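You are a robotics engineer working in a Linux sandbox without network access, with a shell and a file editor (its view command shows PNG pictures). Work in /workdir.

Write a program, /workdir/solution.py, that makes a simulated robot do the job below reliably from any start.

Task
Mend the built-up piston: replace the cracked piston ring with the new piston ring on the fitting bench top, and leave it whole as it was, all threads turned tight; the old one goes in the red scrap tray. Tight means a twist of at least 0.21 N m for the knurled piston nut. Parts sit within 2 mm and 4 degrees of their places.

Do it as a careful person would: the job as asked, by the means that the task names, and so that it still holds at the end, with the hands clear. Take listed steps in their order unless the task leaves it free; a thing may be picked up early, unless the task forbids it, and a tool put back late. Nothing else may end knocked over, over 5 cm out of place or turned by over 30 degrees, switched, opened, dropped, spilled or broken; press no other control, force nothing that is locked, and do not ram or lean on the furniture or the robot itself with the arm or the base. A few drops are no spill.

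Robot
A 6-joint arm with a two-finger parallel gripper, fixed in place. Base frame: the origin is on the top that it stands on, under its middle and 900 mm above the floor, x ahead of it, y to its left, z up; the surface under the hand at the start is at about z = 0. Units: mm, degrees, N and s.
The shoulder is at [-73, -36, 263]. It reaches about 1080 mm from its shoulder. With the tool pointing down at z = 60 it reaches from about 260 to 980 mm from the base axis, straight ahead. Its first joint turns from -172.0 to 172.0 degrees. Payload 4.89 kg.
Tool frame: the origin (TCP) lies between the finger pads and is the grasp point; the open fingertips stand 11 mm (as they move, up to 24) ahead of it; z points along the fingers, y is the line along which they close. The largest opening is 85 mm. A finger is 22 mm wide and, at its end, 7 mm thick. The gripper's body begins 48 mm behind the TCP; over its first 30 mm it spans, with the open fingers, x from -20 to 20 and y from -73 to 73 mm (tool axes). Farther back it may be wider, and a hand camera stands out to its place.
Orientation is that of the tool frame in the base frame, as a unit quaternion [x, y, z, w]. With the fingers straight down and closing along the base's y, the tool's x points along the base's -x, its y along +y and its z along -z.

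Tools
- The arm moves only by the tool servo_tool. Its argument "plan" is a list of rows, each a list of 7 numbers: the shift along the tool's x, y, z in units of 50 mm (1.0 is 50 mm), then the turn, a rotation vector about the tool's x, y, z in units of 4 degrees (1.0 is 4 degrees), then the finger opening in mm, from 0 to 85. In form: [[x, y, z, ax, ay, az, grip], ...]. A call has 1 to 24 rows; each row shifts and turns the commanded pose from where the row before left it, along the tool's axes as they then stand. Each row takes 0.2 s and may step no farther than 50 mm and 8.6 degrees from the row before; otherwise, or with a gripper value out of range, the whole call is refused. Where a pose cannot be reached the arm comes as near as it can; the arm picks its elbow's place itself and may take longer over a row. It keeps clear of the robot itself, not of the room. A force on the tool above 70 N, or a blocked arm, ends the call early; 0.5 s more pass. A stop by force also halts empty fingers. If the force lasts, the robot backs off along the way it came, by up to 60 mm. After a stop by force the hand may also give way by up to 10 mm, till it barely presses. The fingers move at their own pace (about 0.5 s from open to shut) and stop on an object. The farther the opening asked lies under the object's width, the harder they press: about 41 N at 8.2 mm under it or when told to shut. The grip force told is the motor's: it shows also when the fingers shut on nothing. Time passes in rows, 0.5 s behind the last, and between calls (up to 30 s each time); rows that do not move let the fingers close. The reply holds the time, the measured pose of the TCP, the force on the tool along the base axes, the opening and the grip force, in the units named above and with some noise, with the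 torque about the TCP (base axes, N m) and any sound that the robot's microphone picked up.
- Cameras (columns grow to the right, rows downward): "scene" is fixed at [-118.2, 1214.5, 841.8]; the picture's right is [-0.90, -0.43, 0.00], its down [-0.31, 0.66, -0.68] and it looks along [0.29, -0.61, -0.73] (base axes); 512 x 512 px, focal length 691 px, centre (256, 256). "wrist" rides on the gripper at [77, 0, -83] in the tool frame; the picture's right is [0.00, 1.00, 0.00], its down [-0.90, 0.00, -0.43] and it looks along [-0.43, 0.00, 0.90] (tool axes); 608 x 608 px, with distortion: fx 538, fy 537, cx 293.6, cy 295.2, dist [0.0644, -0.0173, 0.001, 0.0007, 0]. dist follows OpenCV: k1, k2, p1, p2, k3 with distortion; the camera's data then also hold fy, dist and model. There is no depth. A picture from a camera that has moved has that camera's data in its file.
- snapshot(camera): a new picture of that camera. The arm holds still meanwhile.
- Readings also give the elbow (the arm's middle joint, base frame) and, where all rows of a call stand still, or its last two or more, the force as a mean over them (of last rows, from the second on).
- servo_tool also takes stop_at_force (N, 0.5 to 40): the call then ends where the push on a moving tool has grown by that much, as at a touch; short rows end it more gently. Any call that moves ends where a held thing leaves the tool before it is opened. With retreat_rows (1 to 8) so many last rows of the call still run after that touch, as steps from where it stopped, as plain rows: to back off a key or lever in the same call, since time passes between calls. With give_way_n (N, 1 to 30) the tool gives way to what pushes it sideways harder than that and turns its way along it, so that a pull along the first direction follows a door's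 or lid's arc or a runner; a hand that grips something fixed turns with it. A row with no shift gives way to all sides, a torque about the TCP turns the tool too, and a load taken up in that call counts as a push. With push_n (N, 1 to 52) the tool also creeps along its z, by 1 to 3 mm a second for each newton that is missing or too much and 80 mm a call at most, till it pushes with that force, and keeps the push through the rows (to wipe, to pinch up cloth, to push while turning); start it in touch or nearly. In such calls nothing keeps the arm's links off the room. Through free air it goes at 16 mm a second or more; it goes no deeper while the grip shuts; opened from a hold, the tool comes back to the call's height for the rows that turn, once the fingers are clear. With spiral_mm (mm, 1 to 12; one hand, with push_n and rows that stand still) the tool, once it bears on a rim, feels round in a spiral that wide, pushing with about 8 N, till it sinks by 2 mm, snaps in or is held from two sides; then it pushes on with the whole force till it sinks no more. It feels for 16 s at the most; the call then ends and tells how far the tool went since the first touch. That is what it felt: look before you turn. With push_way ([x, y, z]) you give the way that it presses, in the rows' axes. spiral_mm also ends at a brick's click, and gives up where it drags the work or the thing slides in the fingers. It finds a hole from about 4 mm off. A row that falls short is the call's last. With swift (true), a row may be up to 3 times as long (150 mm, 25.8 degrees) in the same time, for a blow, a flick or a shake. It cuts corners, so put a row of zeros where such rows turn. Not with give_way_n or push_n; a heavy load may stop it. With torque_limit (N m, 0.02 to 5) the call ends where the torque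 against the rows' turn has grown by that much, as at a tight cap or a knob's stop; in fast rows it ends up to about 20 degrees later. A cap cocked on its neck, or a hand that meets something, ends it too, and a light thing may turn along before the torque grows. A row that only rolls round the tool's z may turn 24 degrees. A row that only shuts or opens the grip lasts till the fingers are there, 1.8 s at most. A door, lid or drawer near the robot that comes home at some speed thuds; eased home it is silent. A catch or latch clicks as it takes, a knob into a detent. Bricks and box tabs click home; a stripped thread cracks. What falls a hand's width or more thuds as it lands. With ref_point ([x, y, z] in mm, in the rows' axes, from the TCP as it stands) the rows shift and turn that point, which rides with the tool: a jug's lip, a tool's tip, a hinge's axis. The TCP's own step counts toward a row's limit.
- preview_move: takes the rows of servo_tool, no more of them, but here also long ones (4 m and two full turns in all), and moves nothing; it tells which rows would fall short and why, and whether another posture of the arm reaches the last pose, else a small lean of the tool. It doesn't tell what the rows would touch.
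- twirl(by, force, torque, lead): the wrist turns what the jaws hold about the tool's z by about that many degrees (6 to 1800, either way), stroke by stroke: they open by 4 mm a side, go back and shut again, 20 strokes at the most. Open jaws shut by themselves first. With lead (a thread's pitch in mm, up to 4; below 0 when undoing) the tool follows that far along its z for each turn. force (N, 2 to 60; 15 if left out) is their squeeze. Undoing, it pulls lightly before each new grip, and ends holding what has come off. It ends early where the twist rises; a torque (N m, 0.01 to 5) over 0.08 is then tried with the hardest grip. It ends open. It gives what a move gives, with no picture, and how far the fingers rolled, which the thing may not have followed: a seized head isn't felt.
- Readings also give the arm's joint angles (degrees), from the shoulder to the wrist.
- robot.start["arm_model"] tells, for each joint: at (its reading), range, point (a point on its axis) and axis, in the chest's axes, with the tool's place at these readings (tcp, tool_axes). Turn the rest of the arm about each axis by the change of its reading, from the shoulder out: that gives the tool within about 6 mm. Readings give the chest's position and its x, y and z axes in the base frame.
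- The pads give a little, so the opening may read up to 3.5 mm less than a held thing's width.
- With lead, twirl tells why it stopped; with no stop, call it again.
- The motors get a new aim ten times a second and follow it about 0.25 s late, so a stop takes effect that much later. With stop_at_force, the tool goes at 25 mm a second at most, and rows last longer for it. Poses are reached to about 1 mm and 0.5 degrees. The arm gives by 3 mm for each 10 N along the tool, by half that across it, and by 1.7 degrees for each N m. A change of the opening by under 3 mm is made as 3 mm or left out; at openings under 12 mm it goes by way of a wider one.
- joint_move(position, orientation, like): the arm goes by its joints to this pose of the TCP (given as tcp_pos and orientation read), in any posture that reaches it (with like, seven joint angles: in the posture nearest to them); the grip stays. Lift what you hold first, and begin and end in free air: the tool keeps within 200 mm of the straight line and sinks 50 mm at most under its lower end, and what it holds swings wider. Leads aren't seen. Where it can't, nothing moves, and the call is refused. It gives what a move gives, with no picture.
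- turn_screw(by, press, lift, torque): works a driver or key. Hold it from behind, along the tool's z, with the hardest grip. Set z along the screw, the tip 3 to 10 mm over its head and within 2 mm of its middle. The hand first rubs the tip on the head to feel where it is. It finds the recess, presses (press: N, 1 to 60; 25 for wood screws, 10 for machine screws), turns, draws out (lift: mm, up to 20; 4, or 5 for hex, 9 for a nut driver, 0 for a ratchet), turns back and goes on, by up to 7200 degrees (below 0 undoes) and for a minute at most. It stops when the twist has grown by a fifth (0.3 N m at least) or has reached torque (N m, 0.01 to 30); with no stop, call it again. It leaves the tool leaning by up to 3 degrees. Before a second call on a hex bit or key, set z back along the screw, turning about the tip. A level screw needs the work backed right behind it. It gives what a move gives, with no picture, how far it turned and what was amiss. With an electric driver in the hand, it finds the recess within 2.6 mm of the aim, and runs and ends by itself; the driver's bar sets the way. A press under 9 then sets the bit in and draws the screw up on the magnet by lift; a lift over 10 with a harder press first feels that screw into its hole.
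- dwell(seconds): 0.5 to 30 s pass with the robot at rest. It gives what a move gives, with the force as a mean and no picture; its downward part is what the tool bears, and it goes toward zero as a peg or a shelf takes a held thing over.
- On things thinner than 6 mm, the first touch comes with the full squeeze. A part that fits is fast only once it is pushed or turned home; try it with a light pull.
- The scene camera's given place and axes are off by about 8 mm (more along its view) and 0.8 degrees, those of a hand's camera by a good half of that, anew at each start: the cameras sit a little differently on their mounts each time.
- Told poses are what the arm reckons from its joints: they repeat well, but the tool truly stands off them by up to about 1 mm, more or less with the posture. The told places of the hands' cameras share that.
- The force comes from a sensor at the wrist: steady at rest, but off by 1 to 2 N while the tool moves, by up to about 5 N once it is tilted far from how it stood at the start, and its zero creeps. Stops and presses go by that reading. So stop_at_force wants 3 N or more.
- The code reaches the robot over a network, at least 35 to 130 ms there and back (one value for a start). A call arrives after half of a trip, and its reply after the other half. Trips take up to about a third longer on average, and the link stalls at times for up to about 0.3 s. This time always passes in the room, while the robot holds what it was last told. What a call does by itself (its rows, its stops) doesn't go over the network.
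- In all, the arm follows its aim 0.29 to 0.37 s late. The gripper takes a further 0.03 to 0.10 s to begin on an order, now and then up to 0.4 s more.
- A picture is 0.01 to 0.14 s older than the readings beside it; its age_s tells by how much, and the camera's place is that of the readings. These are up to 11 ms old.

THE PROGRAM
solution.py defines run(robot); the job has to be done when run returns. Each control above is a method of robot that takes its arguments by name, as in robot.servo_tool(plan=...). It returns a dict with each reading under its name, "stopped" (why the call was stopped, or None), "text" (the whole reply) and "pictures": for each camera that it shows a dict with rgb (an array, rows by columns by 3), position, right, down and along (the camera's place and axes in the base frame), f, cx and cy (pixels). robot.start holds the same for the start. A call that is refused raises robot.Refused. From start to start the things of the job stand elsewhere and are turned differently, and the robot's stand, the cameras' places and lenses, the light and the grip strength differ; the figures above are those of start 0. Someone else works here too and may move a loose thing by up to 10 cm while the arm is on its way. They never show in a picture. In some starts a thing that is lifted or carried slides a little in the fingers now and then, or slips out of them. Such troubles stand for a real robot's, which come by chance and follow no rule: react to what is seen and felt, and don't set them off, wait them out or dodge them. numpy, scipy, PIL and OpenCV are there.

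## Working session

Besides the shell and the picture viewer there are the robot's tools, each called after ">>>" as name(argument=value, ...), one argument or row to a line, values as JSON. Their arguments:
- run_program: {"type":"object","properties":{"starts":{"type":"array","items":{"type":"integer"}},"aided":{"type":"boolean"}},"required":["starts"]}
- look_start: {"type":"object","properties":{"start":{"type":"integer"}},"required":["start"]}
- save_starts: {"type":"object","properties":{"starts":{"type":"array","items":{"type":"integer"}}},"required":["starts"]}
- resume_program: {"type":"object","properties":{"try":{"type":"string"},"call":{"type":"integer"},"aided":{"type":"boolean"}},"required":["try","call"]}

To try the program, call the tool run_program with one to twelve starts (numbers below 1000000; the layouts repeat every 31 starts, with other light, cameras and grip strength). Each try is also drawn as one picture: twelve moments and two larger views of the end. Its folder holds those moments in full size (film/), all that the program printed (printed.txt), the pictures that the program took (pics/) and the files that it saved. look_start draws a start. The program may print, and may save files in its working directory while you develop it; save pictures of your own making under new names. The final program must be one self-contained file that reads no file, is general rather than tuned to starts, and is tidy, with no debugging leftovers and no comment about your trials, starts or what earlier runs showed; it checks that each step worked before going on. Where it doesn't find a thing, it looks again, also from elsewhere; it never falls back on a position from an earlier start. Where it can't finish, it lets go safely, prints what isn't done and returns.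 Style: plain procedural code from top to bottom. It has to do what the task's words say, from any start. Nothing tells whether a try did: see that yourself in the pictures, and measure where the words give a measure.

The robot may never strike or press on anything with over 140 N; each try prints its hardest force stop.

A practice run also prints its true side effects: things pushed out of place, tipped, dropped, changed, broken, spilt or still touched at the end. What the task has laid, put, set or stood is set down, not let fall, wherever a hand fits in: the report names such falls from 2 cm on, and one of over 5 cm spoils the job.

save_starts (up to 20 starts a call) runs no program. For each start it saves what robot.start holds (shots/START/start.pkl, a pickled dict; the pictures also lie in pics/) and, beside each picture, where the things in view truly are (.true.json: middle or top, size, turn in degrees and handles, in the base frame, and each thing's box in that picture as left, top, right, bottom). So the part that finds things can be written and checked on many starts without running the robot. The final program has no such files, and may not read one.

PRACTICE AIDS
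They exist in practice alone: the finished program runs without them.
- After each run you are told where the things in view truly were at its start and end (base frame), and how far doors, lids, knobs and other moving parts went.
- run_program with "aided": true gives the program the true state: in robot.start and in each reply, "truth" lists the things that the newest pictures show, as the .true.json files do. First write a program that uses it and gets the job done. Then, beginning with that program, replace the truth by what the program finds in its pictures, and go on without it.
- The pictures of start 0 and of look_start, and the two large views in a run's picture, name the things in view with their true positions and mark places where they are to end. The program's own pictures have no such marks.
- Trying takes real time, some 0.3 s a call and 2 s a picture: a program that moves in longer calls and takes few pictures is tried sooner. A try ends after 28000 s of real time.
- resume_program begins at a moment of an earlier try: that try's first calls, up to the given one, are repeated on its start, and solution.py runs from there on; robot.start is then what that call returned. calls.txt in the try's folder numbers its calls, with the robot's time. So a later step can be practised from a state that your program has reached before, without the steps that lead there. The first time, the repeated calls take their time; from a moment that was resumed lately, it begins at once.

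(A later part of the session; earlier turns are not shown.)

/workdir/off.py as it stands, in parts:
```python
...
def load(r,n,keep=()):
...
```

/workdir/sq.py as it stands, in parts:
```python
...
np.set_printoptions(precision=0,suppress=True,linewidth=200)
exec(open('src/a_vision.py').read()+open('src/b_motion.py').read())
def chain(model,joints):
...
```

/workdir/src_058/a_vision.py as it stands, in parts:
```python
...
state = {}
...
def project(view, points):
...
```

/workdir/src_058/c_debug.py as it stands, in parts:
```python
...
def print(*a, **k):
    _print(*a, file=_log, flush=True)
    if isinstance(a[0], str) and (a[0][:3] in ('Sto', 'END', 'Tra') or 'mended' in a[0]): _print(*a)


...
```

>>> run_program(
  starts=[3055,4046,3049,4036,5004,5037,5009,5041,5013,5047],
)

```text
start 3055: the program ran to its end; ended at 853 s after 295 calls; force stops 0; side effects: none; picture: runs/058_start3055/film.png
truly, at the start (base frame, mm): piston ring middle [490.0, 411.0, 4.0], turned -111.0 degrees; bronze spacer ring middle [646.0, 372.0, 82.0], turned 45.0 degrees; piston ring middle [646.0, 372.0, 91.0], turned 45.0 degrees; piston follower middle [646.0, 372.0, 99.0], turned 45.0 degrees; knurled piston nut middle [646.0, 372.0, 110.0], turned 45.0 degrees; cracked piston ring middle [646.0, 372.0, 74.0], turned 45.0 degrees; scrap tray top [801.0, 569.0, 4.0], turned 24.0 degrees
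truly, at the end (base frame, mm): piston ring middle [646.0, 372.0, 74.0], turned -122.0 degrees; bronze spacer ring middle [646.0, 371.0, 82.0], turned 43.0 degrees; piston ring middle [646.0, 372.0, 90.0], turned 42.0 degrees; piston follower middle [646.0, 372.0, 99.0], turned 41.0 degrees; knurled piston nut middle [646.0, 372.0, 110.0], turned 24.0 degrees; cracked piston ring middle [804.0, 573.0, 8.0], turned 101.0 degrees; scrap tray top [801.0, 569.0, 4.0], turned 24.0 degrees; red scrap tray middle [801.0, 569.0, 13.0], turned 24.0 degrees; ink pad middle [427.0, 548.0, 8.0], turned 45.0 degrees; rubber stamp middle [519.0, 641.0, 39.0], turned 45.0 degrees; second fitting bench drawer middle [711.0, 453.0, -122.0], slid to 0.0 (shut 0.0, open 445.0); job card middle [307.0, 428.0, 0.0], turned 51.0 degrees
truly, parts that move: second fitting bench drawer slides from 0 (shut) to 445 (open) mm: 0 at the start, 0 to 0 on the way, 0 at the end; left fitting bench drawer slides from 0 (shut) to 445 (open) mm: 0 at the start, 0 to 0 on the way, 0 at the end
The piston is mended; its nut bore a twist of 0.33 N m.

start 4046: the program ran to its end; ended at 957 s after 332 calls; force stops 0; side effects: none; picture: runs/058_start4046/film.png
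truly, at the start (base frame, mm): piston ring middle [425.0, 345.0, 4.0], turned -78.0 degrees; bronze spacer ring middle [645.0, 373.0, 82.0], turned 45.0 degrees; piston ring middle [645.0, 373.0, 91.0], turned 45.0 degrees; piston follower middle [645.0, 373.0, 99.0], turned 45.0 degrees; knurled piston nut middle [645.0, 373.0, 110.0], turned 45.0 degrees; cracked piston ring middle [645.0, 373.0, 74.0], turned 45.0 degrees; scrap tray top [752.0, 549.0, 4.0], turned 47.0 degrees; job card middle [305.0, 430.0, 0.0], turned 51.0 degrees
truly, at the end (base frame, mm): piston ring middle [645.0, 373.0, 74.0], turned -61.0 degrees; bronze spacer ring middle [645.0, 373.0, 82.0], turned 43.0 degrees; piston ring middle [645.0, 372.0, 90.0], turned 42.0 degrees; piston follower middle [645.0, 373.0, 99.0], turned 44.0 degrees; knurled piston nut middle [645.0, 373.0, 110.0], turned -150.0 degrees; cracked piston ring middle [751.0, 551.0, 8.0], turned 13.0 degrees; scrap tray top [752.0, 549.0, 4.0], turned 47.0 degrees; red scrap tray middle [752.0, 549.0, 13.0], turned 47.0 degrees; ink pad middle [426.0, 550.0, 8.0], turned 45.0 degrees; rubber stamp middle [518.0, 642.0, 39.0], turned 45.0 degrees; job card middle [305.0, 430.0, 0.0], turned 51.0 degrees
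The nut slipped out of the fingers; looking for it.
The piston is mended; its nut bore a twist of 0.33 N m.

start 3049: the program ran to its end; ended at 843 s after 294 calls; force stops 0; side effects: none; picture: runs/058_start3049/film.png
truly, at the start (base frame, mm): piston ring middle [525.0, 80.0, 4.0], turned -117.0 degrees; bronze spacer ring middle [574.0, 302.0, 82.0], turned 45.0 degrees; piston ring middle [574.0, 302.0, 91.0], turned 45.0 degrees; piston follower middle [574.0, 302.0, 99.0], turned 45.0 degrees; knurled piston nut middle [574.0, 302.0, 110.0], turned 45.0 degrees; cracked piston ring middle [574.0, 302.0, 74.0], turned 45.0 degrees; scrap tray top [758.0, 454.0, 4.0], turned 52.0 degrees
truly, at the end (base frame, mm): piston ring middle [574.0, 302.0, 74.0], turned -94.0 degrees; bronze spacer ring middle [574.0, 302.0, 82.0], turned 42.0 degrees; piston ring middle [574.0, 302.0, 90.0], turned 41.0 degrees; piston follower middle [574.0, 302.0, 99.0], turned 41.0 degrees; knurled piston nut middle [574.0, 302.0, 110.0], turned 24.0 degrees; cracked piston ring middle [759.0, 454.0, 8.0], turned 19.0 degrees; scrap tray top [758.0, 454.0, 4.0], turned 52.0 degrees; red scrap tray middle [758.0, 454.0, 13.0], turned 52.0 degrees; ink pad middle [355.0, 479.0, 8.0], turned 45.0 degrees; rubber stamp middle [447.0, 571.0, 39.0], turned 45.0 degrees; second fitting bench drawer middle [639.0, 383.0, -122.0], slid to 0.0 (shut 0.0, open 445.0); job card middle [235.0, 359.0, 0.0], turned 51.0 degrees
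truly, parts that move: second fitting bench drawer slides from 0 (shut) to 445 (open) mm: 0 at the start, 0 to 0 on the way, 0 at the end; left fitting bench drawer slides from 0 (shut) to 445 (open) mm: 0 at the start, 0 to 0 on the way, 0 at the end; third fitting bench drawer slides from 0 (shut) to 445 (open) mm: 0 at the start, 0 to 0 on the way, 0 at the end
The piston is mended; its nut bore a twist of 0.35 N m.

start 4036: the program ran to its end; ended at 1029 s after 372 calls; force stops 0; side effects: none; picture: runs/058_start4036/film.png
truly, at the start (base frame, mm): piston ring middle [431.0, 264.0, 4.0], turned 160.0 degrees; bronze spacer ring middle [576.0, 301.0, 82.0], turned 45.0 degrees; piston ring middle [576.0, 301.0, 91.0], turned 45.0 degrees; piston follower middle [576.0, 301.0, 99.0], turned 45.0 degrees; knurled piston nut middle [576.0, 301.0, 110.0], turned 45.0 degrees; cracked piston ring middle [576.0, 301.0, 74.0], turned 45.0 degrees; scrap tray top [738.0, 494.0, 4.0], turned 68.0 degrees
truly, at the end (base frame, mm): piston ring middle [576.0, 302.0, 74.0], turned 157.0 degrees; bronze spacer ring middle [575.0, 301.0, 82.0], turned 43.0 degrees; piston ring middle [575.0, 301.0, 90.0], turned 42.0 degrees; piston follower middle [575.0, 301.0, 99.0], turned 42.0 degrees; knurled piston nut middle [576.0, 301.0, 110.0], turned 19.0 degrees; cracked piston ring middle [738.0, 495.0, 8.0], turned 41.0 degrees; scrap tray top [738.0, 494.0, 4.0], turned 68.0 degrees; red scrap tray middle [738.0, 494.0, 13.0], turned 68.0 degrees; ink pad middle [357.0, 478.0, 8.0], turned 45.0 degrees; rubber stamp middle [448.0, 570.0, 39.0], turned 45.0 degrees; job card middle [236.0, 358.0, 0.0], turned 51.0 degrees
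The cracked ring slipped out of the fingers; looking for it.
The cracked ring slipped out of the fingers; looking for it.
The new ring slipped out of the fingers; looking for it.
The spacer slipped out of the fingers; looking for it.
The spacer slipped out of the fingers; looking for it.
The piston is mended; its nut bore a twist of 0.32 N m.

start 5004: the program ran to its end; ended at 853 s after 288 calls; force stops 0; side effects: none; picture: runs/058_start5004/film.png
truly, at the start (base frame, mm): piston ring middle [1.0, 448.0, 3.0], turned -131.0 degrees; bronze spacer ring middle [144.0, 570.0, 82.0], turned 90.0 degrees; piston ring middle [144.0, 570.0, 90.0], turned 90.0 degrees; piston follower middle [144.0, 570.0, 99.0], turned 90.0 degrees; knurled piston nut middle [144.0, 570.0, 110.0], turned 90.0 degrees; cracked piston ring middle [144.0, 570.0, 73.0], turned 90.0 degrees; scrap tray top [101.0, 709.0, 4.0], turned 84.0 degrees; ear defenders middle [-296.0, 390.0, 418.0], turned -90.0 degrees; flat screwdriver middle [-308.0, 111.0, 404.0], turned 142.0 degrees; pipe wrench middle [-303.0, 670.0, 341.0], turned 19.0 degrees; job card middle [-136.0, 370.0, 0.0], turned 96.0 degrees; steel parts dish middle [-176.0, 200.0, 21.0], turned 90.0 degrees; ink pad middle [-136.0, 540.0, 8.0], turned 90.0 degrees
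truly, at the end (base frame, mm): piston ring middle [144.0, 570.0, 73.0], turned -145.0 degrees; bronze spacer ring middle [143.0, 569.0, 82.0], turned 87.0 degrees; piston ring middle [144.0, 570.0, 90.0], turned 86.0 degrees; piston follower middle [144.0, 570.0, 99.0], turned 85.0 degrees; knurled piston nut middle [144.0, 570.0, 110.0], turned 70.0 degrees; cracked piston ring middle [100.0, 709.0, 7.0], turned 50.0 degrees; scrap tray top [101.0, 709.0, 4.0], turned 84.0 degrees; red scrap tray middle [101.0, 709.0, 13.0], turned 84.0 degrees; ink pad middle [-136.0, 540.0, 8.0], turned 90.0 degrees; job card middle [-136.0, 370.0, 0.0], turned 96.0 degrees
The piston is mended; its nut bore a twist of 0.33 N m.

start 5037: the program ran to its end; ended at 942 s after 337 calls; force stops 0; side effects: none; picture: runs/058_start5037/film.png
truly, at the start (base frame, mm): piston ring middle [371.0, 304.0, 4.0], turned 116.0 degrees; bronze spacer ring middle [539.0, 267.0, 82.0], turned 45.0 degrees; piston ring middle [539.0, 267.0, 91.0], turned 45.0 degrees; piston follower middle [539.0, 267.0, 99.0], turned 45.0 degrees; knurled piston nut middle [539.0, 267.0, 110.0], turned 45.0 degrees; cracked piston ring middle [539.0, 267.0, 74.0], turned 45.0 degrees; scrap tray top [700.0, 305.0, 4.0], turned 66.0 degrees; pipe wrench middle [293.0, 654.0, 341.0], turned -26.0 degrees; ink pad middle [320.0, 444.0, 8.0], turned 45.0 degrees
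truly, at the end (base frame, mm): piston ring middle [538.0, 267.0, 74.0], turned 113.0 degrees; bronze spacer ring middle [538.0, 267.0, 82.0], turned 43.0 degrees; piston ring middle [538.0, 267.0, 90.0], turned 50.0 degrees; piston follower middle [538.0, 267.0, 99.0], turned 43.0 degrees; knurled piston nut middle [539.0, 267.0, 110.0], turned 20.0 degrees; cracked piston ring middle [701.0, 306.0, 8.0], turned 37.0 degrees; scrap tray top [700.0, 305.0, 4.0], turned 66.0 degrees; red scrap tray middle [700.0, 305.0, 13.0], turned 66.0 degrees; ink pad middle [320.0, 444.0, 8.0], turned 45.0 degrees; rubber stamp middle [411.0, 536.0, 39.0], turned 45.0 degrees; second fitting bench drawer middle [603.0, 348.0, -122.0], slid to 0.0 (shut 0.0, open 445.0); job card middle [199.0, 324.0, 0.0], turned 51.0 degrees
truly, parts that move: second fitting bench drawer slides from 0 (shut) to 445 (open) mm: 0 at the start, 0 to 0 on the way, 0 at the end
The new ring slipped out of the fingers; looking for it.
The piston is mended; its nut bore a twist of 0.33 N m.

start 5009: the program ran to its end; ended at 1027 s after 370 calls; force stops 0; side effects: none; picture: runs/058_start5009/film.png
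truly, at the start (base frame, mm): piston ring middle [643.0, -216.0, 4.0], turned 80.0 degrees; bronze spacer ring middle [520.0, -144.0, 82.0], turned 0.0 degrees; piston ring middle [520.0, -144.0, 90.0], turned 0.0 degrees; piston follower middle [520.0, -144.0, 99.0], turned 0.0 degrees; knurled piston nut middle [520.0, -144.0, 110.0], turned 0.0 degrees; cracked piston ring middle [520.0, -144.0, 74.0], turned 0.0 degrees; scrap tray top [735.0, -46.0, 4.0], turned 7.0 degrees
truly, at the end (base frame, mm): piston ring middle [520.0, -144.0, 73.0], turned 82.0 degrees; bronze spacer ring middle [521.0, -144.0, 82.0], turned -3.0 degrees; piston ring middle [520.0, -144.0, 90.0], turned -4.0 degrees; piston follower middle [520.0, -144.0, 99.0], turned -5.0 degrees; knurled piston nut middle [520.0, -144.0, 110.0], turned -26.0 degrees; cracked piston ring middle [734.0, -44.0, 8.0], turned 33.0 degrees; scrap tray top [737.0, -46.0, 4.0], turned 7.0 degrees; red scrap tray middle [737.0, -46.0, 13.0], turned 7.0 degrees; ink pad middle [490.0, 136.0, 8.0], turned 0.0 degrees; rubber stamp middle [620.0, 136.0, 39.0], turned 0.0 degrees; second fitting bench drawer middle [623.0, -132.0, -122.0], slid to 0.0 (shut 0.0, open 445.0); job card middle [320.0, 136.0, 0.0], turned 6.0 degrees
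truly, parts that move: second fitting bench drawer slides from 0 (shut) to 445 (open) mm: 0 at the start, 0 to 0 on the way, 0 at the end; left fitting bench drawer slides from 0 (shut) to 445 (open) mm: 0 at the start, 0 to 0 on the way, 0 at the end
The sound ring slipped out of the fingers; looking for it.
The cracked ring slipped out of the fingers; looking for it.
The piston is mended; its nut bore a twist of 0.34 N m.

start 5041: the program ran to its end; ended at 866 s after 295 calls; force stops 0; side effects: none; picture: runs/058_start5041/film.png
truly, at the start (base frame, mm): piston ring middle [670.0, 302.0, 4.0], turned -30.0 degrees; bronze spacer ring middle [611.0, 407.0, 82.0], turned 45.0 degrees; piston ring middle [611.0, 407.0, 90.0], turned 45.0 degrees; piston follower middle [611.0, 407.0, 99.0], turned 45.0 degrees; knurled piston nut middle [611.0, 407.0, 110.0], turned 45.0 degrees; cracked piston ring middle [611.0, 407.0, 74.0], turned 45.0 degrees; scrap tray top [668.0, 593.0, 4.0], turned 46.0 degrees; ear defenders middle [173.0, 591.0, 418.0], turned -135.0 degrees; flat screwdriver middle [-33.0, 403.0, 404.0], turned 97.0 degrees; steel parts dish middle [123.0, 372.0, 21.0], turned 45.0 degrees; job card middle [272.0, 464.0, 0.0], turned 51.0 degrees; pipe wrench middle [366.0, 794.0, 341.0], turned -26.0 degrees
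truly, at the end (base frame, mm): piston ring middle [611.0, 408.0, 73.0], turned -6.0 degrees; bronze spacer ring middle [610.0, 407.0, 82.0], turned 42.0 degrees; piston ring middle [611.0, 407.0, 90.0], turned 40.0 degrees; piston follower middle [611.0, 407.0, 99.0], turned 39.0 degrees; knurled piston nut middle [611.0, 407.0, 110.0], turned 21.0 degrees; cracked piston ring middle [667.0, 593.0, 8.0], turned 14.0 degrees; scrap tray top [668.0, 593.0, 4.0], turned 46.0 degrees; red scrap tray middle [668.0, 593.0, 13.0], turned 46.0 degrees; ink pad middle [392.0, 584.0, 8.0], turned 45.0 degrees; rubber stamp middle [484.0, 676.0, 39.0], turned 45.0 degrees; job card middle [272.0, 464.0, 0.0], turned 51.0 degrees
The piston is mended; its nut bore a twist of 0.35 N m.

start 5013: the program ran to its end; ended at 921 s after 335 calls; force stops 0; side effects: none; picture: runs/058_start5013/film.png
truly, at the start (base frame, mm): piston ring middle [470.0, -59.0, 4.0], turned -123.0 degrees; bronze spacer ring middle [620.0, -144.0, 82.0], turned 0.0 degrees; piston ring middle [620.0, -144.0, 90.0], turned 0.0 degrees; piston follower middle [620.0, -144.0, 99.0], turned 0.0 degrees; knurled piston nut middle [620.0, -144.0, 110.0], turned 0.0 degrees; cracked piston ring middle [620.0, -144.0, 74.0], turned 0.0 degrees; scrap tray top [858.0, -51.0, 4.0], turned 34.0 degrees; ear defenders middle [440.0, 296.0, 418.0], turned -180.0 degrees
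truly, at the end (base frame, mm): piston ring middle [620.0, -144.0, 73.0], turned -125.0 degrees; bronze spacer ring middle [620.0, -144.0, 82.0], turned 4.0 degrees; piston ring middle [620.0, -144.0, 90.0], turned 2.0 degrees; piston follower middle [620.0, -144.0, 99.0], turned -33.0 degrees; knurled piston nut middle [620.0, -144.0, 110.0], turned -21.0 degrees; cracked piston ring middle [858.0, -50.0, 8.0], turned 7.0 degrees; scrap tray top [858.0, -51.0, 4.0], turned 34.0 degrees; red scrap tray middle [858.0, -51.0, 13.0], turned 34.0 degrees; ink pad middle [590.0, 136.0, 8.0], turned 0.0 degrees; rubber stamp middle [720.0, 136.0, 39.0], turned 0.0 degrees; second fitting bench drawer middle [723.0, -132.0, -122.0], slid to 0.0 (shut 0.0, open 445.0); job card middle [420.0, 136.0, 0.0], turned 6.0 degrees
truly, parts that move: second fitting bench drawer slides from 0 (shut) to 445 (open) mm: 0 at the start, 0 to 0 on the way, 0 at the end; left fitting bench drawer slides from 0 (shut) to 445 (open) mm: 0 at the start, 0 to 0 on the way, 0 at the end
The follower slipped out of the fingers; looking for it.
The sound ring slipped out of the fingers; looking for it.
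The spacer slipped out of the fingers; looking for it.
The piston is mended; its nut bore a twist of 0.33 N m.

start 5047: the program ran to its end; ended at 923 s after 309 calls; force stops 0; side effects: none; picture: runs/058_start5047/film.png
truly, at the start (base frame, mm): piston ring middle [621.0, -252.0, 4.0], turned -142.0 degrees; bronze spacer ring middle [620.0, -144.0, 82.0], turned 0.0 degrees; piston ring middle [620.0, -144.0, 90.0], turned 0.0 degrees; piston follower middle [620.0, -144.0, 99.0], turned 0.0 degrees; knurled piston nut middle [620.0, -144.0, 110.0], turned 0.0 degrees; cracked piston ring middle [620.0, -144.0, 74.0], turned 0.0 degrees; scrap tray top [824.0, -36.0, 4.0], turned 26.0 degrees; ink pad middle [590.0, 136.0, 8.0], turned 0.0 degrees; red scrap tray middle [824.0, -36.0, 13.0], turned 26.0 degrees
truly, at the end (base frame, mm): piston ring middle [620.0, -144.0, 73.0], turned 105.0 degrees; bronze spacer ring middle [620.0, -145.0, 82.0], turned -1.0 degrees; piston ring middle [620.0, -144.0, 90.0], turned -3.0 degrees; piston follower middle [620.0, -144.0, 99.0], turned -9.0 degrees; knurled piston nut middle [620.0, -144.0, 110.0], turned -17.0 degrees; cracked piston ring middle [824.0, -36.0, 8.0], turned -1.0 degrees; scrap tray top [824.0, -36.0, 4.0], turned 26.0 degrees; red scrap tray middle [824.0, -36.0, 13.0], turned 26.0 degrees; ink pad middle [590.0, 136.0, 8.0], turned 0.0 degrees; rubber stamp middle [720.0, 136.0, 39.0], turned 0.0 degrees; job card middle [420.0, 136.0, 0.0], turned 6.0 degrees
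The piston is mended; its nut bore a twist of 0.33 N m.
```

```bash
cd /workdir && cat > ends.py <<'EOF'
import sys,glob,json,cv2,numpy as np
exec(open('src/a_vision.py').read())
ims=[]
for d in sorted(glob.glob(f'runs/{sys.argv[1]}_start*')):
    im=cv2.imread(sorted(glob.glob(d+'/film/*.png'))[-1]); im=cv2.resize(im,(320,320),interpolation=cv2.INTER_AREA)
    cv2.putText(im,d.split('start')[1],(4,18),0,0.6,(0,0,255),2); ims.append(im)
while len(ims)%5: ims.append(ims[0]*0)
cv2.imwrite('v/a.png',np.vstack([np.hstack(ims[i:i+5]) for i in range(0,len(ims),5)]))
EOF
python3 ends.py 058
```

```text
(no output)
```

View /workdir/v/a.png

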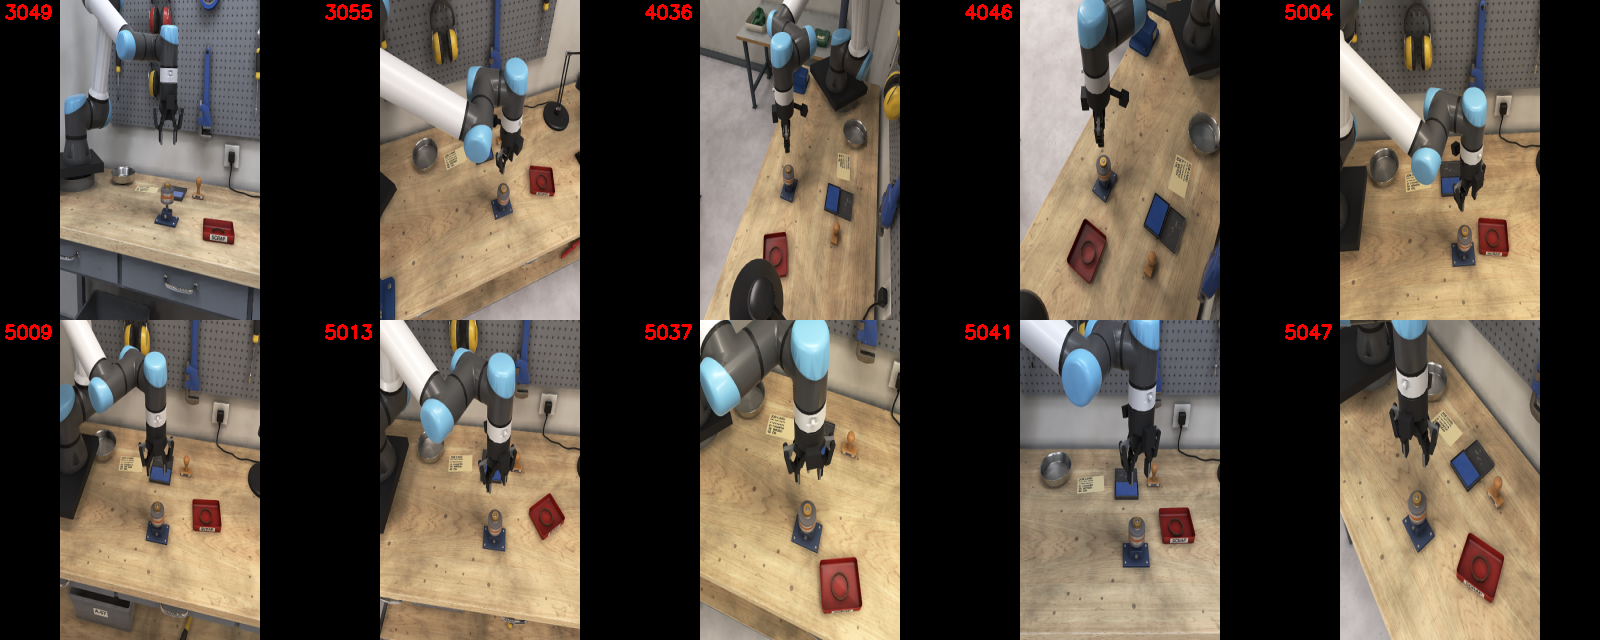

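```bash
cd /workdir && ls runs/058_start4046/pics | grep png | wc -l; python3 - <<'EOF'
import glob,json,cv2,numpy as np
exec(open('src/a_vision.py').read())
state['mount']=np.zeros(6)
def crop(f,P,r=45):
    j=json.load(open(f[:-3]+'json')); j['on_hand']=True
    u,v=project(j,np.array(P,float)).round().astype(int)
    im=cv2.copyMakeBorder(cv2.imread(f),300,300,300,300,0)
    d=np.linalg.norm(np.array(j['position'])-P); r=int(538*26/d)
    return cv2.resize(im[v+300-r:v+300+r,u+300-r:u+300+r],(260,260),interpolation=cv2.INTER_CUBIC)
rows=[]
for s,P in ((4046,(645,373,112)),(3055,(646,372,112))):
    fs=sorted(glob.glob(f'runs/058_start{s}/pics/*wrist.png'))
    rows.append(np.hstack([crop(f,P) for f in (fs[9],fs[10],fs[12],fs[-3],fs[-2],fs[-1])]))
cv2.imwrite('v/a.png',np.vstack(rows))
EOF
grep -h -o "knurled piston nut middle[^;]*" -r runs/0{20,27,28,35}_*/printed.txt 2>/dev/null | head -3
```

```text
66Traceback (most recent call last):
  File "<stdin>", line 13, in <module>
  File "<stdin>", line 9, in crop
cv2.error: OpenCV(4.12.0) /io/opencv/modules/imgproc/src/resize.cpp:4208: error: (-215:Assertion failed) !ssize.empty() in function 'resize'
```

View /workdir/v/a.png

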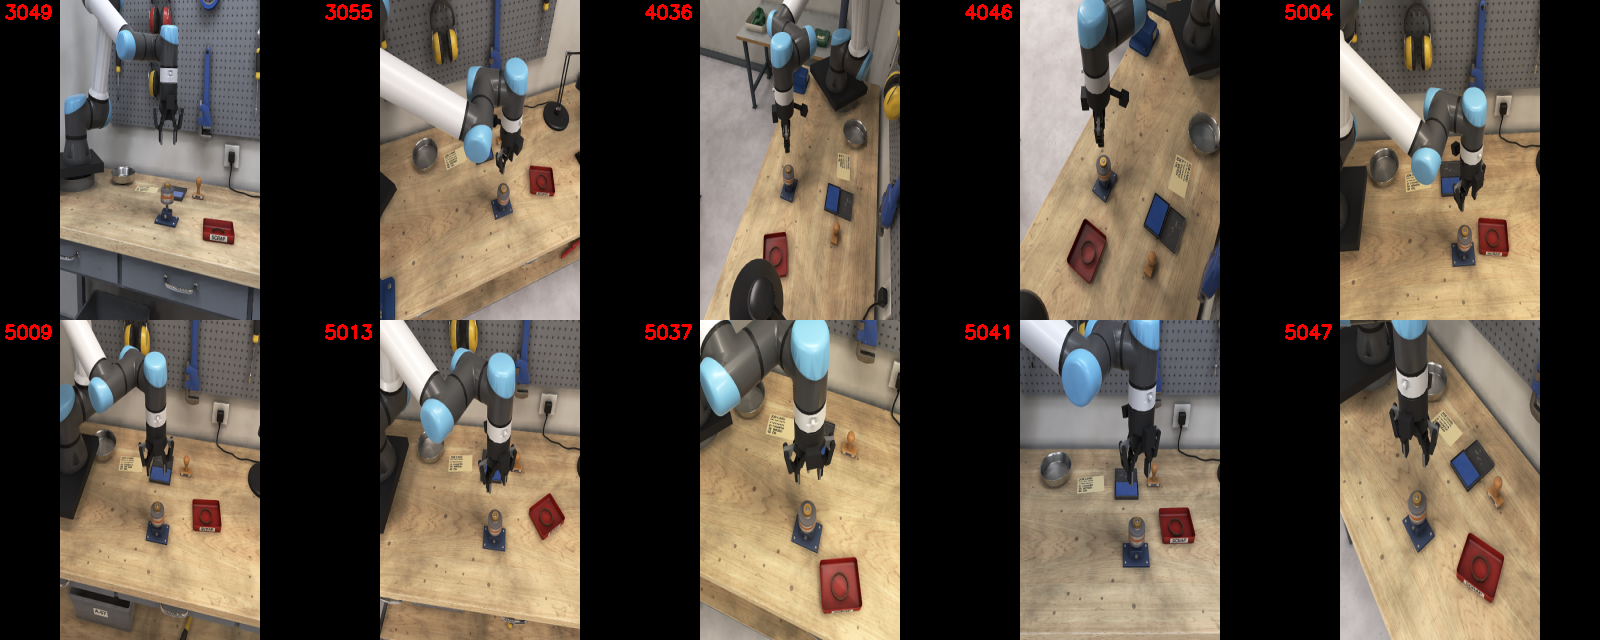

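```bash
cd /workdir && python3 - <<'EOF'
import glob,json,cv2,numpy as np
exec(open('src/a_vision.py').read())
state['mount']=np.zeros(6)
def crop(f,P):
    j=json.load(open(f[:-3]+'json')); j['on_hand']=True
    u,v=project(j,np.array(P,float))
    d=np.linalg.norm(np.array(j['position'])-P); r=int(538*26/d)
    return cv2.resize(cv2.getRectSubPix(cv2.imread(f),(2*r,2*r),(float(np.clip(u,0,607)),float(np.clip(v,0,607)))),(260,260),interpolation=cv2.INTER_CUBIC)
rows=[]
for s,P in ((4046,(645,373,112)),(3055,(646,372,112))):
    fs=sorted(glob.glob(f'runs/058_start{s}/pics/*wrist.png'),key=lambda f:int(f.split('/')[-1].split('_')[0]))
    rows.append(np.hstack([crop(f,P) for f in (fs[9],fs[10],fs[-3],fs[-2],fs[-1])]))
cv2.imwrite('v/a.png',np.vstack(rows))
EOF
python3 - <<'EOF'
import glob,re
for f in sorted(glob.glob('/workdir/runs/058_start4046/calls.txt')):
    L=open(f).read().split('\n'); print([l for l in L if 'twirl' in l or 'dwell' in l])
EOF
ls runs/058_start4046
```

```text
['41 209.9 s twirl', '45 275.5 s twirl', '49 338.6 s twirl', '273 825.3 s twirl', '277 889.8 s twirl', '286 904.2 s dwell', '287 905.3 s dwell', '288 906.4 s dwell']
calls.txt
film
film.png
pics
printed.txt
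solution.py
```

View /workdir/v/a.png

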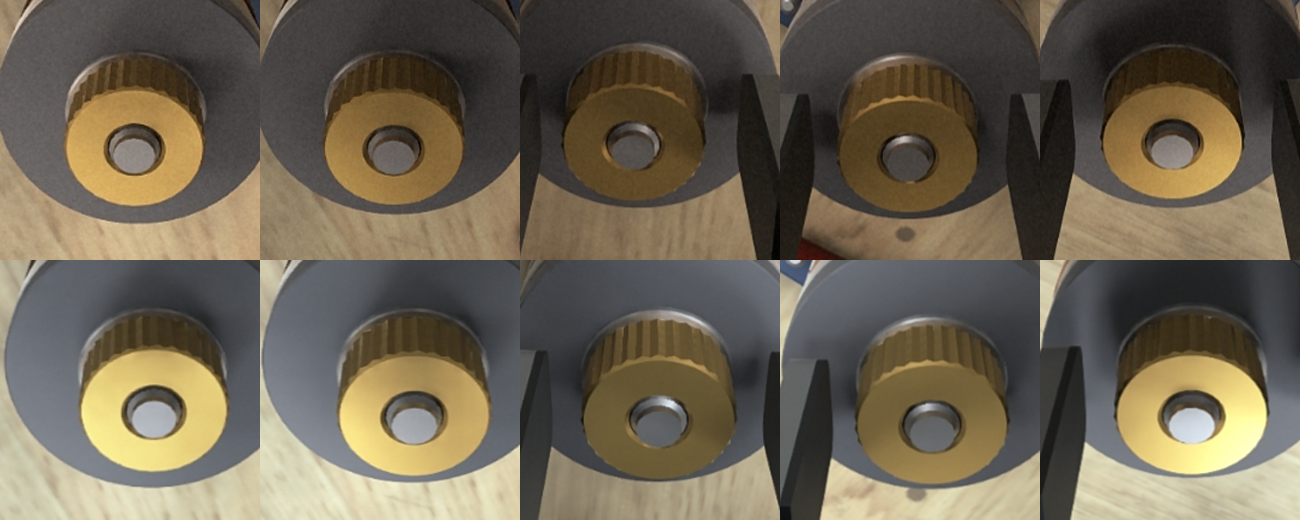

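>>> run_program(
  starts=[4072,6030,6061,6099,6133,6164,6197,6233,6270,6305],
)

```text
start 4072: the program ran to its end; ended at 927 s after 292 calls; force stops 0; side effects: none; picture: runs/059_start4072/film.png
truly, at the start (base frame, mm): piston ring middle [527.0, 79.0, 4.0], turned -117.0 degrees; bronze spacer ring middle [576.0, 301.0, 82.0], turned 45.0 degrees; piston ring middle [576.0, 301.0, 91.0], turned 45.0 degrees; piston follower middle [576.0, 301.0, 99.0], turned 45.0 degrees; knurled piston nut middle [576.0, 301.0, 110.0], turned 45.0 degrees; cracked piston ring middle [576.0, 301.0, 74.0], turned 45.0 degrees; scrap tray top [760.0, 453.0, 4.0], turned 52.0 degrees
truly, at the end (base frame, mm): piston ring middle [575.0, 301.0, 74.0], turned -85.0 degrees; bronze spacer ring middle [575.0, 301.0, 82.0], turned 46.0 degrees; piston ring middle [576.0, 301.0, 90.0], turned 45.0 degrees; piston follower middle [575.0, 301.0, 99.0], turned 44.0 degrees; knurled piston nut middle [576.0, 301.0, 110.0], turned 9.0 degrees; cracked piston ring middle [759.0, 454.0, 8.0], turned 20.0 degrees; scrap tray top [760.0, 453.0, 4.0], turned 52.0 degrees; red scrap tray middle [760.0, 453.0, 13.0], turned 52.0 degrees; ink pad middle [357.0, 478.0, 8.0], turned 45.0 degrees; rubber stamp middle [448.0, 570.0, 39.0], turned 45.0 degrees; second fitting bench drawer middle [640.0, 382.0, -122.0], slid to 0.0 (shut 0.0, open 445.0); job card middle [236.0, 358.0, 0.0], turned 51.0 degrees
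truly, parts that move: second fitting bench drawer slides from 0 (shut) to 445 (open) mm: 0 at the start, 0 to 0 on the way, 0 at the end; left fitting bench drawer slides from 0 (shut) to 445 (open) mm: 0 at the start, 0 to 0 on the way, 0 at the end
The piston is mended; its nut bore a twist of 0.41 N m.

start 6030: the program ran to its end; ended at 855 s after 285 calls; force stops 0; side effects: none; picture: runs/059_start6030/film.png
truly, at the start (base frame, mm): piston ring middle [426.0, 344.0, 4.0], turned -78.0 degrees; bronze spacer ring middle [646.0, 372.0, 82.0], turned 45.0 degrees; piston ring middle [646.0, 372.0, 91.0], turned 45.0 degrees; piston follower middle [646.0, 372.0, 99.0], turned 45.0 degrees; knurled piston nut middle [646.0, 372.0, 110.0], turned 45.0 degrees; cracked piston ring middle [646.0, 372.0, 74.0], turned 45.0 degrees; scrap tray top [753.0, 548.0, 4.0], turned 47.0 degrees; ear defenders middle [208.0, 556.0, 418.0], turned -135.0 degrees
truly, at the end (base frame, mm): piston ring middle [646.0, 372.0, 74.0], turned -70.0 degrees; bronze spacer ring middle [647.0, 372.0, 82.0], turned 43.0 degrees; piston ring middle [646.0, 371.0, 90.0], turned 41.0 degrees; piston follower middle [647.0, 372.0, 99.0], turned 40.0 degrees; knurled piston nut middle [646.0, 372.0, 110.0], turned 29.0 degrees; cracked piston ring middle [754.0, 549.0, 8.0], turned 13.0 degrees; scrap tray top [753.0, 548.0, 4.0], turned 47.0 degrees; red scrap tray middle [753.0, 548.0, 13.0], turned 47.0 degrees; rubber stamp middle [519.0, 641.0, 39.0], turned 45.0 degrees; second fitting bench drawer middle [711.0, 453.0, -122.0], slid to 0.0 (shut 0.0, open 445.0); job card middle [307.0, 428.0, 0.0], turned 51.0 degrees
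truly, parts that move: second fitting bench drawer slides from 0 (shut) to 445 (open) mm: 0 at the start, 0 to 0 on the way, 0 at the end
The piston is mended; its nut bore a twist of 0.32 N m.

start 6061: the program ran to its end; ended at 878 s after 286 calls; force stops 0; side effects: none; picture: runs/059_start6061/film.png
truly, at the start (base frame, mm): piston ring middle [425.0, 345.0, 4.0], turned -78.0 degrees; bronze spacer ring middle [645.0, 373.0, 82.0], turned 45.0 degrees; piston ring middle [645.0, 373.0, 91.0], turned 45.0 degrees; piston follower middle [645.0, 373.0, 99.0], turned 45.0 degrees; knurled piston nut middle [645.0, 373.0, 110.0], turned 45.0 degrees; cracked piston ring middle [645.0, 373.0, 74.0], turned 45.0 degrees; scrap tray top [752.0, 550.0, 4.0], turned 47.0 degrees; vice jaw middle [330.0, -217.0, 70.0], slid to 0.0 (shut 0.0, open 80.0); vice screw bar middle [383.0, -270.0, 46.0], turned to 0.0 degrees (shut 0.0, open 200.0)
truly, at the end (base frame, mm): piston ring middle [645.0, 373.0, 74.0], turned -85.0 degrees; bronze spacer ring middle [645.0, 374.0, 82.0], turned 42.0 degrees; piston ring middle [644.0, 373.0, 90.0], turned 42.0 degrees; piston follower middle [645.0, 373.0, 99.0], turned 41.0 degrees; knurled piston nut middle [645.0, 373.0, 110.0], turned 26.0 degrees; cracked piston ring middle [750.0, 549.0, 8.0], turned 18.0 degrees; scrap tray top [752.0, 550.0, 4.0], turned 47.0 degrees; red scrap tray middle [752.0, 550.0, 13.0], turned 47.0 degrees; ink pad middle [426.0, 550.0, 8.0], turned 45.0 degrees; rubber stamp middle [518.0, 642.0, 39.0], turned 45.0 degrees; second fitting bench drawer middle [710.0, 454.0, -122.0], slid to 0.0 (shut 0.0, open 445.0); job card middle [305.0, 430.0,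 0.0], turned 51.0 degrees
truly, parts that move: vice jaw slides from 0 (shut) to 80 (open) mm: 0 at the start, 0 to 0 on the way, 0 at the end; vice screw bar turns from 0 (shut) to 200 (open) degrees: 0 at the start, 0 to 0 on the way, 0 at the end; second fitting bench drawer slides from 0 (shut) to 445 (open) mm: 0 at the start, 0 to 0 on the way, 0 at the end; left fitting bench drawer slides from 0 (shut) to 445 (open) mm: 0 at the start, 0 to 0 on the way, 0 at the end
The piston is mended; its nut bore a twist of 0.32 N m.

start 6099: the program ran to its end; ended at 993 s after 346 calls; force stops 0; side effects: none; picture: runs/059_start6099/film.png
truly, at the start (base frame, mm): piston ring middle [10.0, 523.0, 4.0], turned 50.0 degrees; bronze spacer ring middle [94.0, 670.0, 82.0], turned 90.0 degrees; piston ring middle [94.0, 670.0, 90.0], turned 90.0 degrees; piston follower middle [94.0, 670.0, 99.0], turned 90.0 degrees; knurled piston nut middle [94.0, 670.0, 110.0], turned 90.0 degrees; cracked piston ring middle [94.0, 670.0, 74.0], turned 90.0 degrees; scrap tray top [20.0, 839.0, 4.0], turned 77.0 degrees; ear defenders middle [-346.0, 490.0, 418.0], turned -90.0 degrees; flat screwdriver middle [-358.0, 211.0, 404.0], turned 142.0 degrees; ear defenders middle [-346.0, 490.0, 645.0], turned -90.0 degrees; adjustable spanner middle [-362.0, 212.0, 632.0], turned 5.0 degrees; steel parts dish middle [-226.0, 300.0, 21.0], turned 90.0 degrees; pipe wrench middle [-353.0, 770.0, 341.0], turned 19.0 degrees; job card middle [-186.0, 470.0, 0.0], turned 96.0 degrees; ink pad middle [-186.0, 640.0, 8.0], turned 90.0 degrees
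truly, at the end (base frame, mm): piston ring middle [94.0, 670.0, 73.0], turned 62.0 degrees; bronze spacer ring middle [94.0, 670.0, 82.0], turned 86.0 degrees; piston ring middle [94.0, 670.0, 90.0], turned 78.0 degrees; piston follower middle [94.0, 670.0, 99.0], turned 83.0 degrees; knurled piston nut middle [94.0, 670.0, 110.0], turned 55.0 degrees; cracked piston ring middle [18.0, 840.0, 8.0], turned -81.0 degrees; scrap tray top [20.0, 839.0, 4.0], turned 77.0 degrees; red scrap tray middle [20.0, 839.0, 13.0], turned 77.0 degrees; ink pad middle [-186.0, 640.0, 8.0], turned 90.0 degrees; rubber stamp middle [-186.0, 770.0, 39.0], turned 90.0 degrees; second fitting bench drawer middle [82.0, 773.0, -122.0], slid to 0.0 (shut 0.0, open 445.0); job card middle [-186.0, 470.0, 0.0], turned 96.0 degrees
truly, parts that move: second fitting bench drawer slides from 0 (shut) to 445 (open) mm: 0 at the start, 0 to 0 on the way, 0 at the end; left fitting bench drawer slides from 0 (shut) to 445 (open) mm: 0 at the start, 0 to 0 on the way, 0 at the end
The cracked ring slipped out of the fingers; looking for it.
The nut slipped out of the fingers; looking for it.
The piston is mended; its nut bore a twist of 0.32 N m.

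start 6133: the program ran to its end; ended at 877 s after 302 calls; force stops 0; side effects: none; picture: runs/059_start6133/film.png
truly, at the start (base frame, mm): piston ring middle [72.0, 556.0, 4.0], turned 65.0 degrees; bronze spacer ring middle [94.0, 670.0, 82.0], turned 90.0 degrees; piston ring middle [94.0, 670.0, 90.0], turned 90.0 degrees; piston follower middle [94.0, 670.0, 99.0], turned 90.0 degrees; knurled piston nut middle [94.0, 670.0, 110.0], turned 90.0 degrees; cracked piston ring middle [94.0, 670.0, 74.0], turned 90.0 degrees; scrap tray top [147.0, 838.0, 4.0], turned 83.0 degrees; red scrap tray middle [147.0, 838.0, 13.0], turned 83.0 degrees
truly, at the end (base frame, mm): piston ring middle [94.0, 670.0, 73.0], turned 64.0 degrees; bronze spacer ring middle [93.0, 670.0, 82.0], turned 86.0 degrees; piston ring middle [93.0, 670.0, 90.0], turned 85.0 degrees; piston follower middle [93.0, 670.0, 99.0], turned 83.0 degrees; knurled piston nut middle [94.0, 670.0, 110.0], turned 61.0 degrees; cracked piston ring middle [145.0, 838.0, 8.0], turned 41.0 degrees; scrap tray top [147.0, 838.0, 4.0], turned 83.0 degrees; red scrap tray middle [147.0, 838.0, 13.0], turned 83.0 degrees; ink pad middle [-186.0, 640.0, 8.0], turned 90.0 degrees; rubber stamp middle [-186.0, 770.0, 39.0], turned 90.0 degrees; job card middle [-186.0, 470.0, 0.0], turned 96.0 degrees
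The piston is mended; its nut bore a twist of 0.32 N m.

start 6164: the program ran to its end; ended at 858 s after 282 calls; force stops 0; side effects: none; picture: runs/059_start6164/film.png
truly, at the start (base frame, mm): piston ring middle [73.0, 556.0, 4.0], turned 65.0 degrees; bronze spacer ring middle [94.0, 670.0, 82.0], turned 90.0 degrees; piston ring middle [94.0, 670.0, 90.0], turned 90.0 degrees; piston follower middle [94.0, 670.0, 99.0], turned 90.0 degrees; knurled piston nut middle [94.0, 670.0, 110.0], turned 90.0 degrees; cracked piston ring middle [94.0, 670.0, 74.0], turned 90.0 degrees; scrap tray top [147.0, 838.0, 4.0], turned 83.0 degrees
truly, at the end (base frame, mm): piston ring middle [93.0, 670.0, 73.0], turned 64.0 degrees; bronze spacer ring middle [94.0, 669.0, 82.0], turned 85.0 degrees; piston ring middle [93.0, 670.0, 90.0], turned 85.0 degrees; piston follower middle [94.0, 670.0, 99.0], turned 84.0 degrees; knurled piston nut middle [94.0, 670.0, 110.0], turned 61.0 degrees; cracked piston ring middle [149.0, 838.0, 8.0], turned 41.0 degrees; scrap tray top [147.0, 838.0, 4.0], turned 83.0 degrees; red scrap tray middle [147.0, 838.0, 13.0], turned 83.0 degrees; ink pad middle [-186.0, 640.0, 8.0], turned 90.0 degrees; rubber stamp middle [-186.0, 770.0, 39.0], turned 90.0 degrees; second fitting bench drawer middle [82.0, 773.0, -122.0], slid to 0.0 (shut 0.0, open 445.0); job card middle [-186.0, 470.0, 0.0], turned 96.0 degrees
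truly, parts that move: second fitting bench drawer slides from 0 (shut) to 445 (open) mm: 0 at the start, 0 to 0 on the way, 0 at the end; left fitting bench drawer slides from 0 (shut) to 445 (open) mm: 0 at the start, 0 to 0 on the way, 0 at the end
The piston is mended; its nut bore a twist of 0.33 N m.

start 6197: the program ran to its end; ended at 820 s after 286 calls; force stops 0; side effects: none; picture: runs/059_start6197/film.png
truly, at the start (base frame, mm): piston ring middle [229.0, -416.0, 4.0], turned 110.0 degrees; bronze spacer ring middle [337.0, -469.0, 82.0], turned -45.0 degrees; piston ring middle [337.0, -469.0, 90.0], turned -45.0 degrees; piston follower middle [337.0, -469.0, 99.0], turned -45.0 degrees; knurled piston nut middle [337.0, -469.0, 110.0], turned -45.0 degrees; cracked piston ring middle [337.0, -469.0, 74.0], turned -45.0 degrees; scrap tray top [492.0, -454.0, 4.0], turned -52.0 degrees
truly, at the end (base frame, mm): piston ring middle [336.0, -469.0, 73.0], turned 88.0 degrees; bronze spacer ring middle [337.0, -470.0, 82.0], turned -45.0 degrees; piston ring middle [337.0, -469.0, 90.0], turned -47.0 degrees; piston follower middle [337.0, -469.0, 99.0], turned -48.0 degrees; knurled piston nut middle [337.0, -469.0, 110.0], turned -67.0 degrees; cracked piston ring middle [491.0, -453.0, 8.0], turned -77.0 degrees; scrap tray top [492.0, -454.0, 4.0], turned -52.0 degrees; red scrap tray middle [492.0, -454.0, 13.0], turned -52.0 degrees; ink pad middle [513.0, -250.0, 8.0], turned -45.0 degrees; rubber stamp middle [605.0, -342.0, 39.0], turned -45.0 degrees; job card middle [393.0, -130.0, 0.0], turned -39.0 degrees
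truly, parts that move: second fitting bench drawer slides from 0 (shut) to 445 (open) mm: 0 at the start, 0 to 0 on the way, 0 at the end; left fitting bench drawer slides from 0 (shut) to 445 (open) mm: 0 at the start, 0 to 0 on the way, 0 at the end
The piston is mended; its nut bore a twist of 0.32 N m.

start 6233: the program ran to its end; ended at 856 s after 299 calls; force stops 0; side effects: none; picture: runs/059_start6233/film.png
truly, at the start (base frame, mm): piston ring middle [572.0, -45.0, 4.0], turned -114.0 degrees; bronze spacer ring middle [670.0, -144.0, 82.0], turned 0.0 degrees; piston ring middle [670.0, -144.0, 90.0], turned 0.0 degrees; piston follower middle [670.0, -144.0, 99.0], turned 0.0 degrees; knurled piston nut middle [670.0, -144.0, 110.0], turned 0.0 degrees; cracked piston ring middle [670.0, -144.0, 74.0], turned 0.0 degrees; scrap tray top [865.0, -214.0, 4.0], turned -37.0 degrees; ear defenders middle [490.0, 296.0, 418.0], turned -180.0 degrees; pipe wrench middle [770.0, 303.0, 341.0], turned -71.0 degrees; ink pad middle [640.0, 136.0, 8.0], turned 0.0 degrees; job card middle [470.0, 136.0, 0.0], turned 6.0 degrees; rubber stamp middle [770.0, 136.0, 39.0], turned 0.0 degrees
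truly, at the end (base frame, mm): piston ring middle [670.0, -144.0, 73.0], turned -121.0 degrees; bronze spacer ring middle [670.0, -144.0, 82.0], turned -2.0 degrees; piston ring middle [670.0, -144.0, 90.0], turned -3.0 degrees; piston follower middle [670.0, -144.0, 99.0], turned -3.0 degrees; knurled piston nut middle [670.0, -144.0, 110.0], turned -15.0 degrees; cracked piston ring middle [865.0, -213.0, 8.0], turned 42.0 degrees; scrap tray top [865.0, -214.0, 4.0], turned -37.0 degrees; red scrap tray middle [865.0, -214.0, 13.0], turned -37.0 degrees; ink pad middle [640.0, 136.0, 8.0], turned 0.0 degrees; rubber stamp middle [770.0, 136.0, 39.0], turned 0.0 degrees; second fitting bench drawer middle [773.0, -132.0, -122.0], slid to 0.0 (shut 0.0, open 445.0); job card middle [470.0, 136.0, 0.0], turned 6.0 degrees
truly, parts that move: second fitting bench drawer slides from 0 (shut) to 445 (open) mm: 0 at the start, 0 to 0 on the way, 0 at the end
The new ring slipped out of the fingers; looking for it.
The piston is mended; its nut bore a twist of 0.34 N m.

start 6270: the program ran to its end; ended at 893 s after 315 calls; force stops 0; side effects: none; picture: runs/059_start6270/film.png
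truly, at the start (base frame, mm): piston ring middle [133.0, 557.0, 4.0], turned 162.0 degrees; bronze spacer ring middle [94.0, 670.0, 82.0], turned 90.0 degrees; piston ring middle [94.0, 670.0, 90.0], turned 90.0 degrees; piston follower middle [94.0, 670.0, 99.0], turned 90.0 degrees; knurled piston nut middle [94.0, 670.0, 110.0], turned 90.0 degrees; cracked piston ring middle [94.0, 670.0, 74.0], turned 90.0 degrees; scrap tray top [31.0, 849.0, 4.0], turned 62.0 degrees; ear defenders middle [-346.0, 490.0, 418.0], turned -90.0 degrees; ink pad middle [-186.0, 640.0, 8.0], turned 90.0 degrees; job card middle [-186.0, 470.0, 0.0], turned 96.0 degrees; rubber stamp middle [-186.0, 770.0, 39.0], turned 90.0 degrees; red scrap tray middle [31.0, 849.0, 13.0], turned 62.0 degrees; pipe wrench middle [-353.0, 770.0, 341.0], turned 19.0 degrees
truly, at the end (base frame, mm): piston ring middle [94.0, 670.0, 73.0], turned 152.0 degrees; bronze spacer ring middle [93.0, 670.0, 82.0], turned 86.0 degrees; piston ring middle [94.0, 670.0, 90.0], turned 84.0 degrees; piston follower middle [94.0, 670.0, 99.0], turned 82.0 degrees; knurled piston nut middle [94.0, 670.0, 110.0], turned 54.0 degrees; cracked piston ring middle [29.0, 848.0, 8.0], turned 129.0 degrees; scrap tray top [31.0, 849.0, 4.0], turned 62.0 degrees; red scrap tray middle [31.0, 849.0, 13.0], turned 62.0 degrees; ink pad middle [-186.0, 640.0, 8.0], turned 90.0 degrees; rubber stamp middle [-186.0, 770.0, 39.0], turned 90.0 degrees; second fitting bench drawer middle [82.0, 773.0, -122.0], slid to 0.0 (shut 0.0, open 445.0); job card middle [-186.0, 470.0, 0.0], turned 96.0 degrees
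truly, parts that move: second fitting bench drawer slides from 0 (shut) to 445 (open) mm: 0 at the start, 0 to 0 on the way, 0 at the end; left fitting bench drawer slides from 0 (shut) to 445 (open) mm: 0 at the start, 0 to 0 on the way, 0 at the end
The follower slipped out of the fingers; looking for it.
The follower slipped out of the fingers; looking for it.
The piston is mended; its nut bore a twist of 0.35 N m.

start 6305: the program ran to its end; ended at 947 s after 316 calls; force stops 0; side effects: none; picture: runs/059_start6305/film.png
truly, at the start (base frame, mm): piston ring middle [6.0, 714.0, 4.0], turned 148.0 degrees; bronze spacer ring middle [94.0, 670.0, 82.0], turned 90.0 degrees; piston ring middle [94.0, 670.0, 90.0], turned 90.0 degrees; piston follower middle [94.0, 670.0, 99.0], turned 90.0 degrees; knurled piston nut middle [94.0, 670.0, 110.0], turned 90.0 degrees; cracked piston ring middle [94.0, 670.0, 74.0], turned 90.0 degrees; scrap tray top [148.0, 858.0, 4.0], turned 96.0 degrees; ear defenders middle [-346.0, 490.0, 418.0], turned -90.0 degrees; flat screwdriver middle [-358.0, 211.0, 404.0], turned 142.0 degrees; steel parts dish middle [-226.0, 300.0, 21.0], turned 90.0 degrees; job card middle [-186.0, 470.0, 0.0], turned 96.0 degrees; pipe wrench middle [-353.0, 770.0, 341.0], turned 19.0 degrees; ink pad middle [-186.0, 640.0, 8.0], turned 90.0 degrees
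truly, at the end (base frame, mm): piston ring middle [94.0, 670.0, 73.0], turned -117.0 degrees; bronze spacer ring middle [94.0, 669.0, 82.0], turned 85.0 degrees; piston ring middle [94.0, 670.0, 90.0], turned 113.0 degrees; piston follower middle [94.0, 670.0, 99.0], turned 82.0 degrees; knurled piston nut middle [94.0, 670.0, 110.0], turned 62.0 degrees; cracked piston ring middle [148.0, 859.0, 8.0], turned 51.0 degrees; scrap tray top [148.0, 858.0, 4.0], turned 96.0 degrees; red scrap tray middle [148.0, 858.0, 13.0], turned 96.0 degrees; ink pad middle [-186.0, 640.0, 8.0], turned 90.0 degrees; rubber stamp middle [-186.0, 770.0, 39.0], turned 90.0 degrees; job card middle [-186.0, 470.0, 0.0], turned 96.0 degrees
The cracked ring slipped out of the fingers; looking for it.
The sound ring slipped out of the fingers; looking for it.
The piston is mended; its nut bore a twist of 0.34 N m.
```

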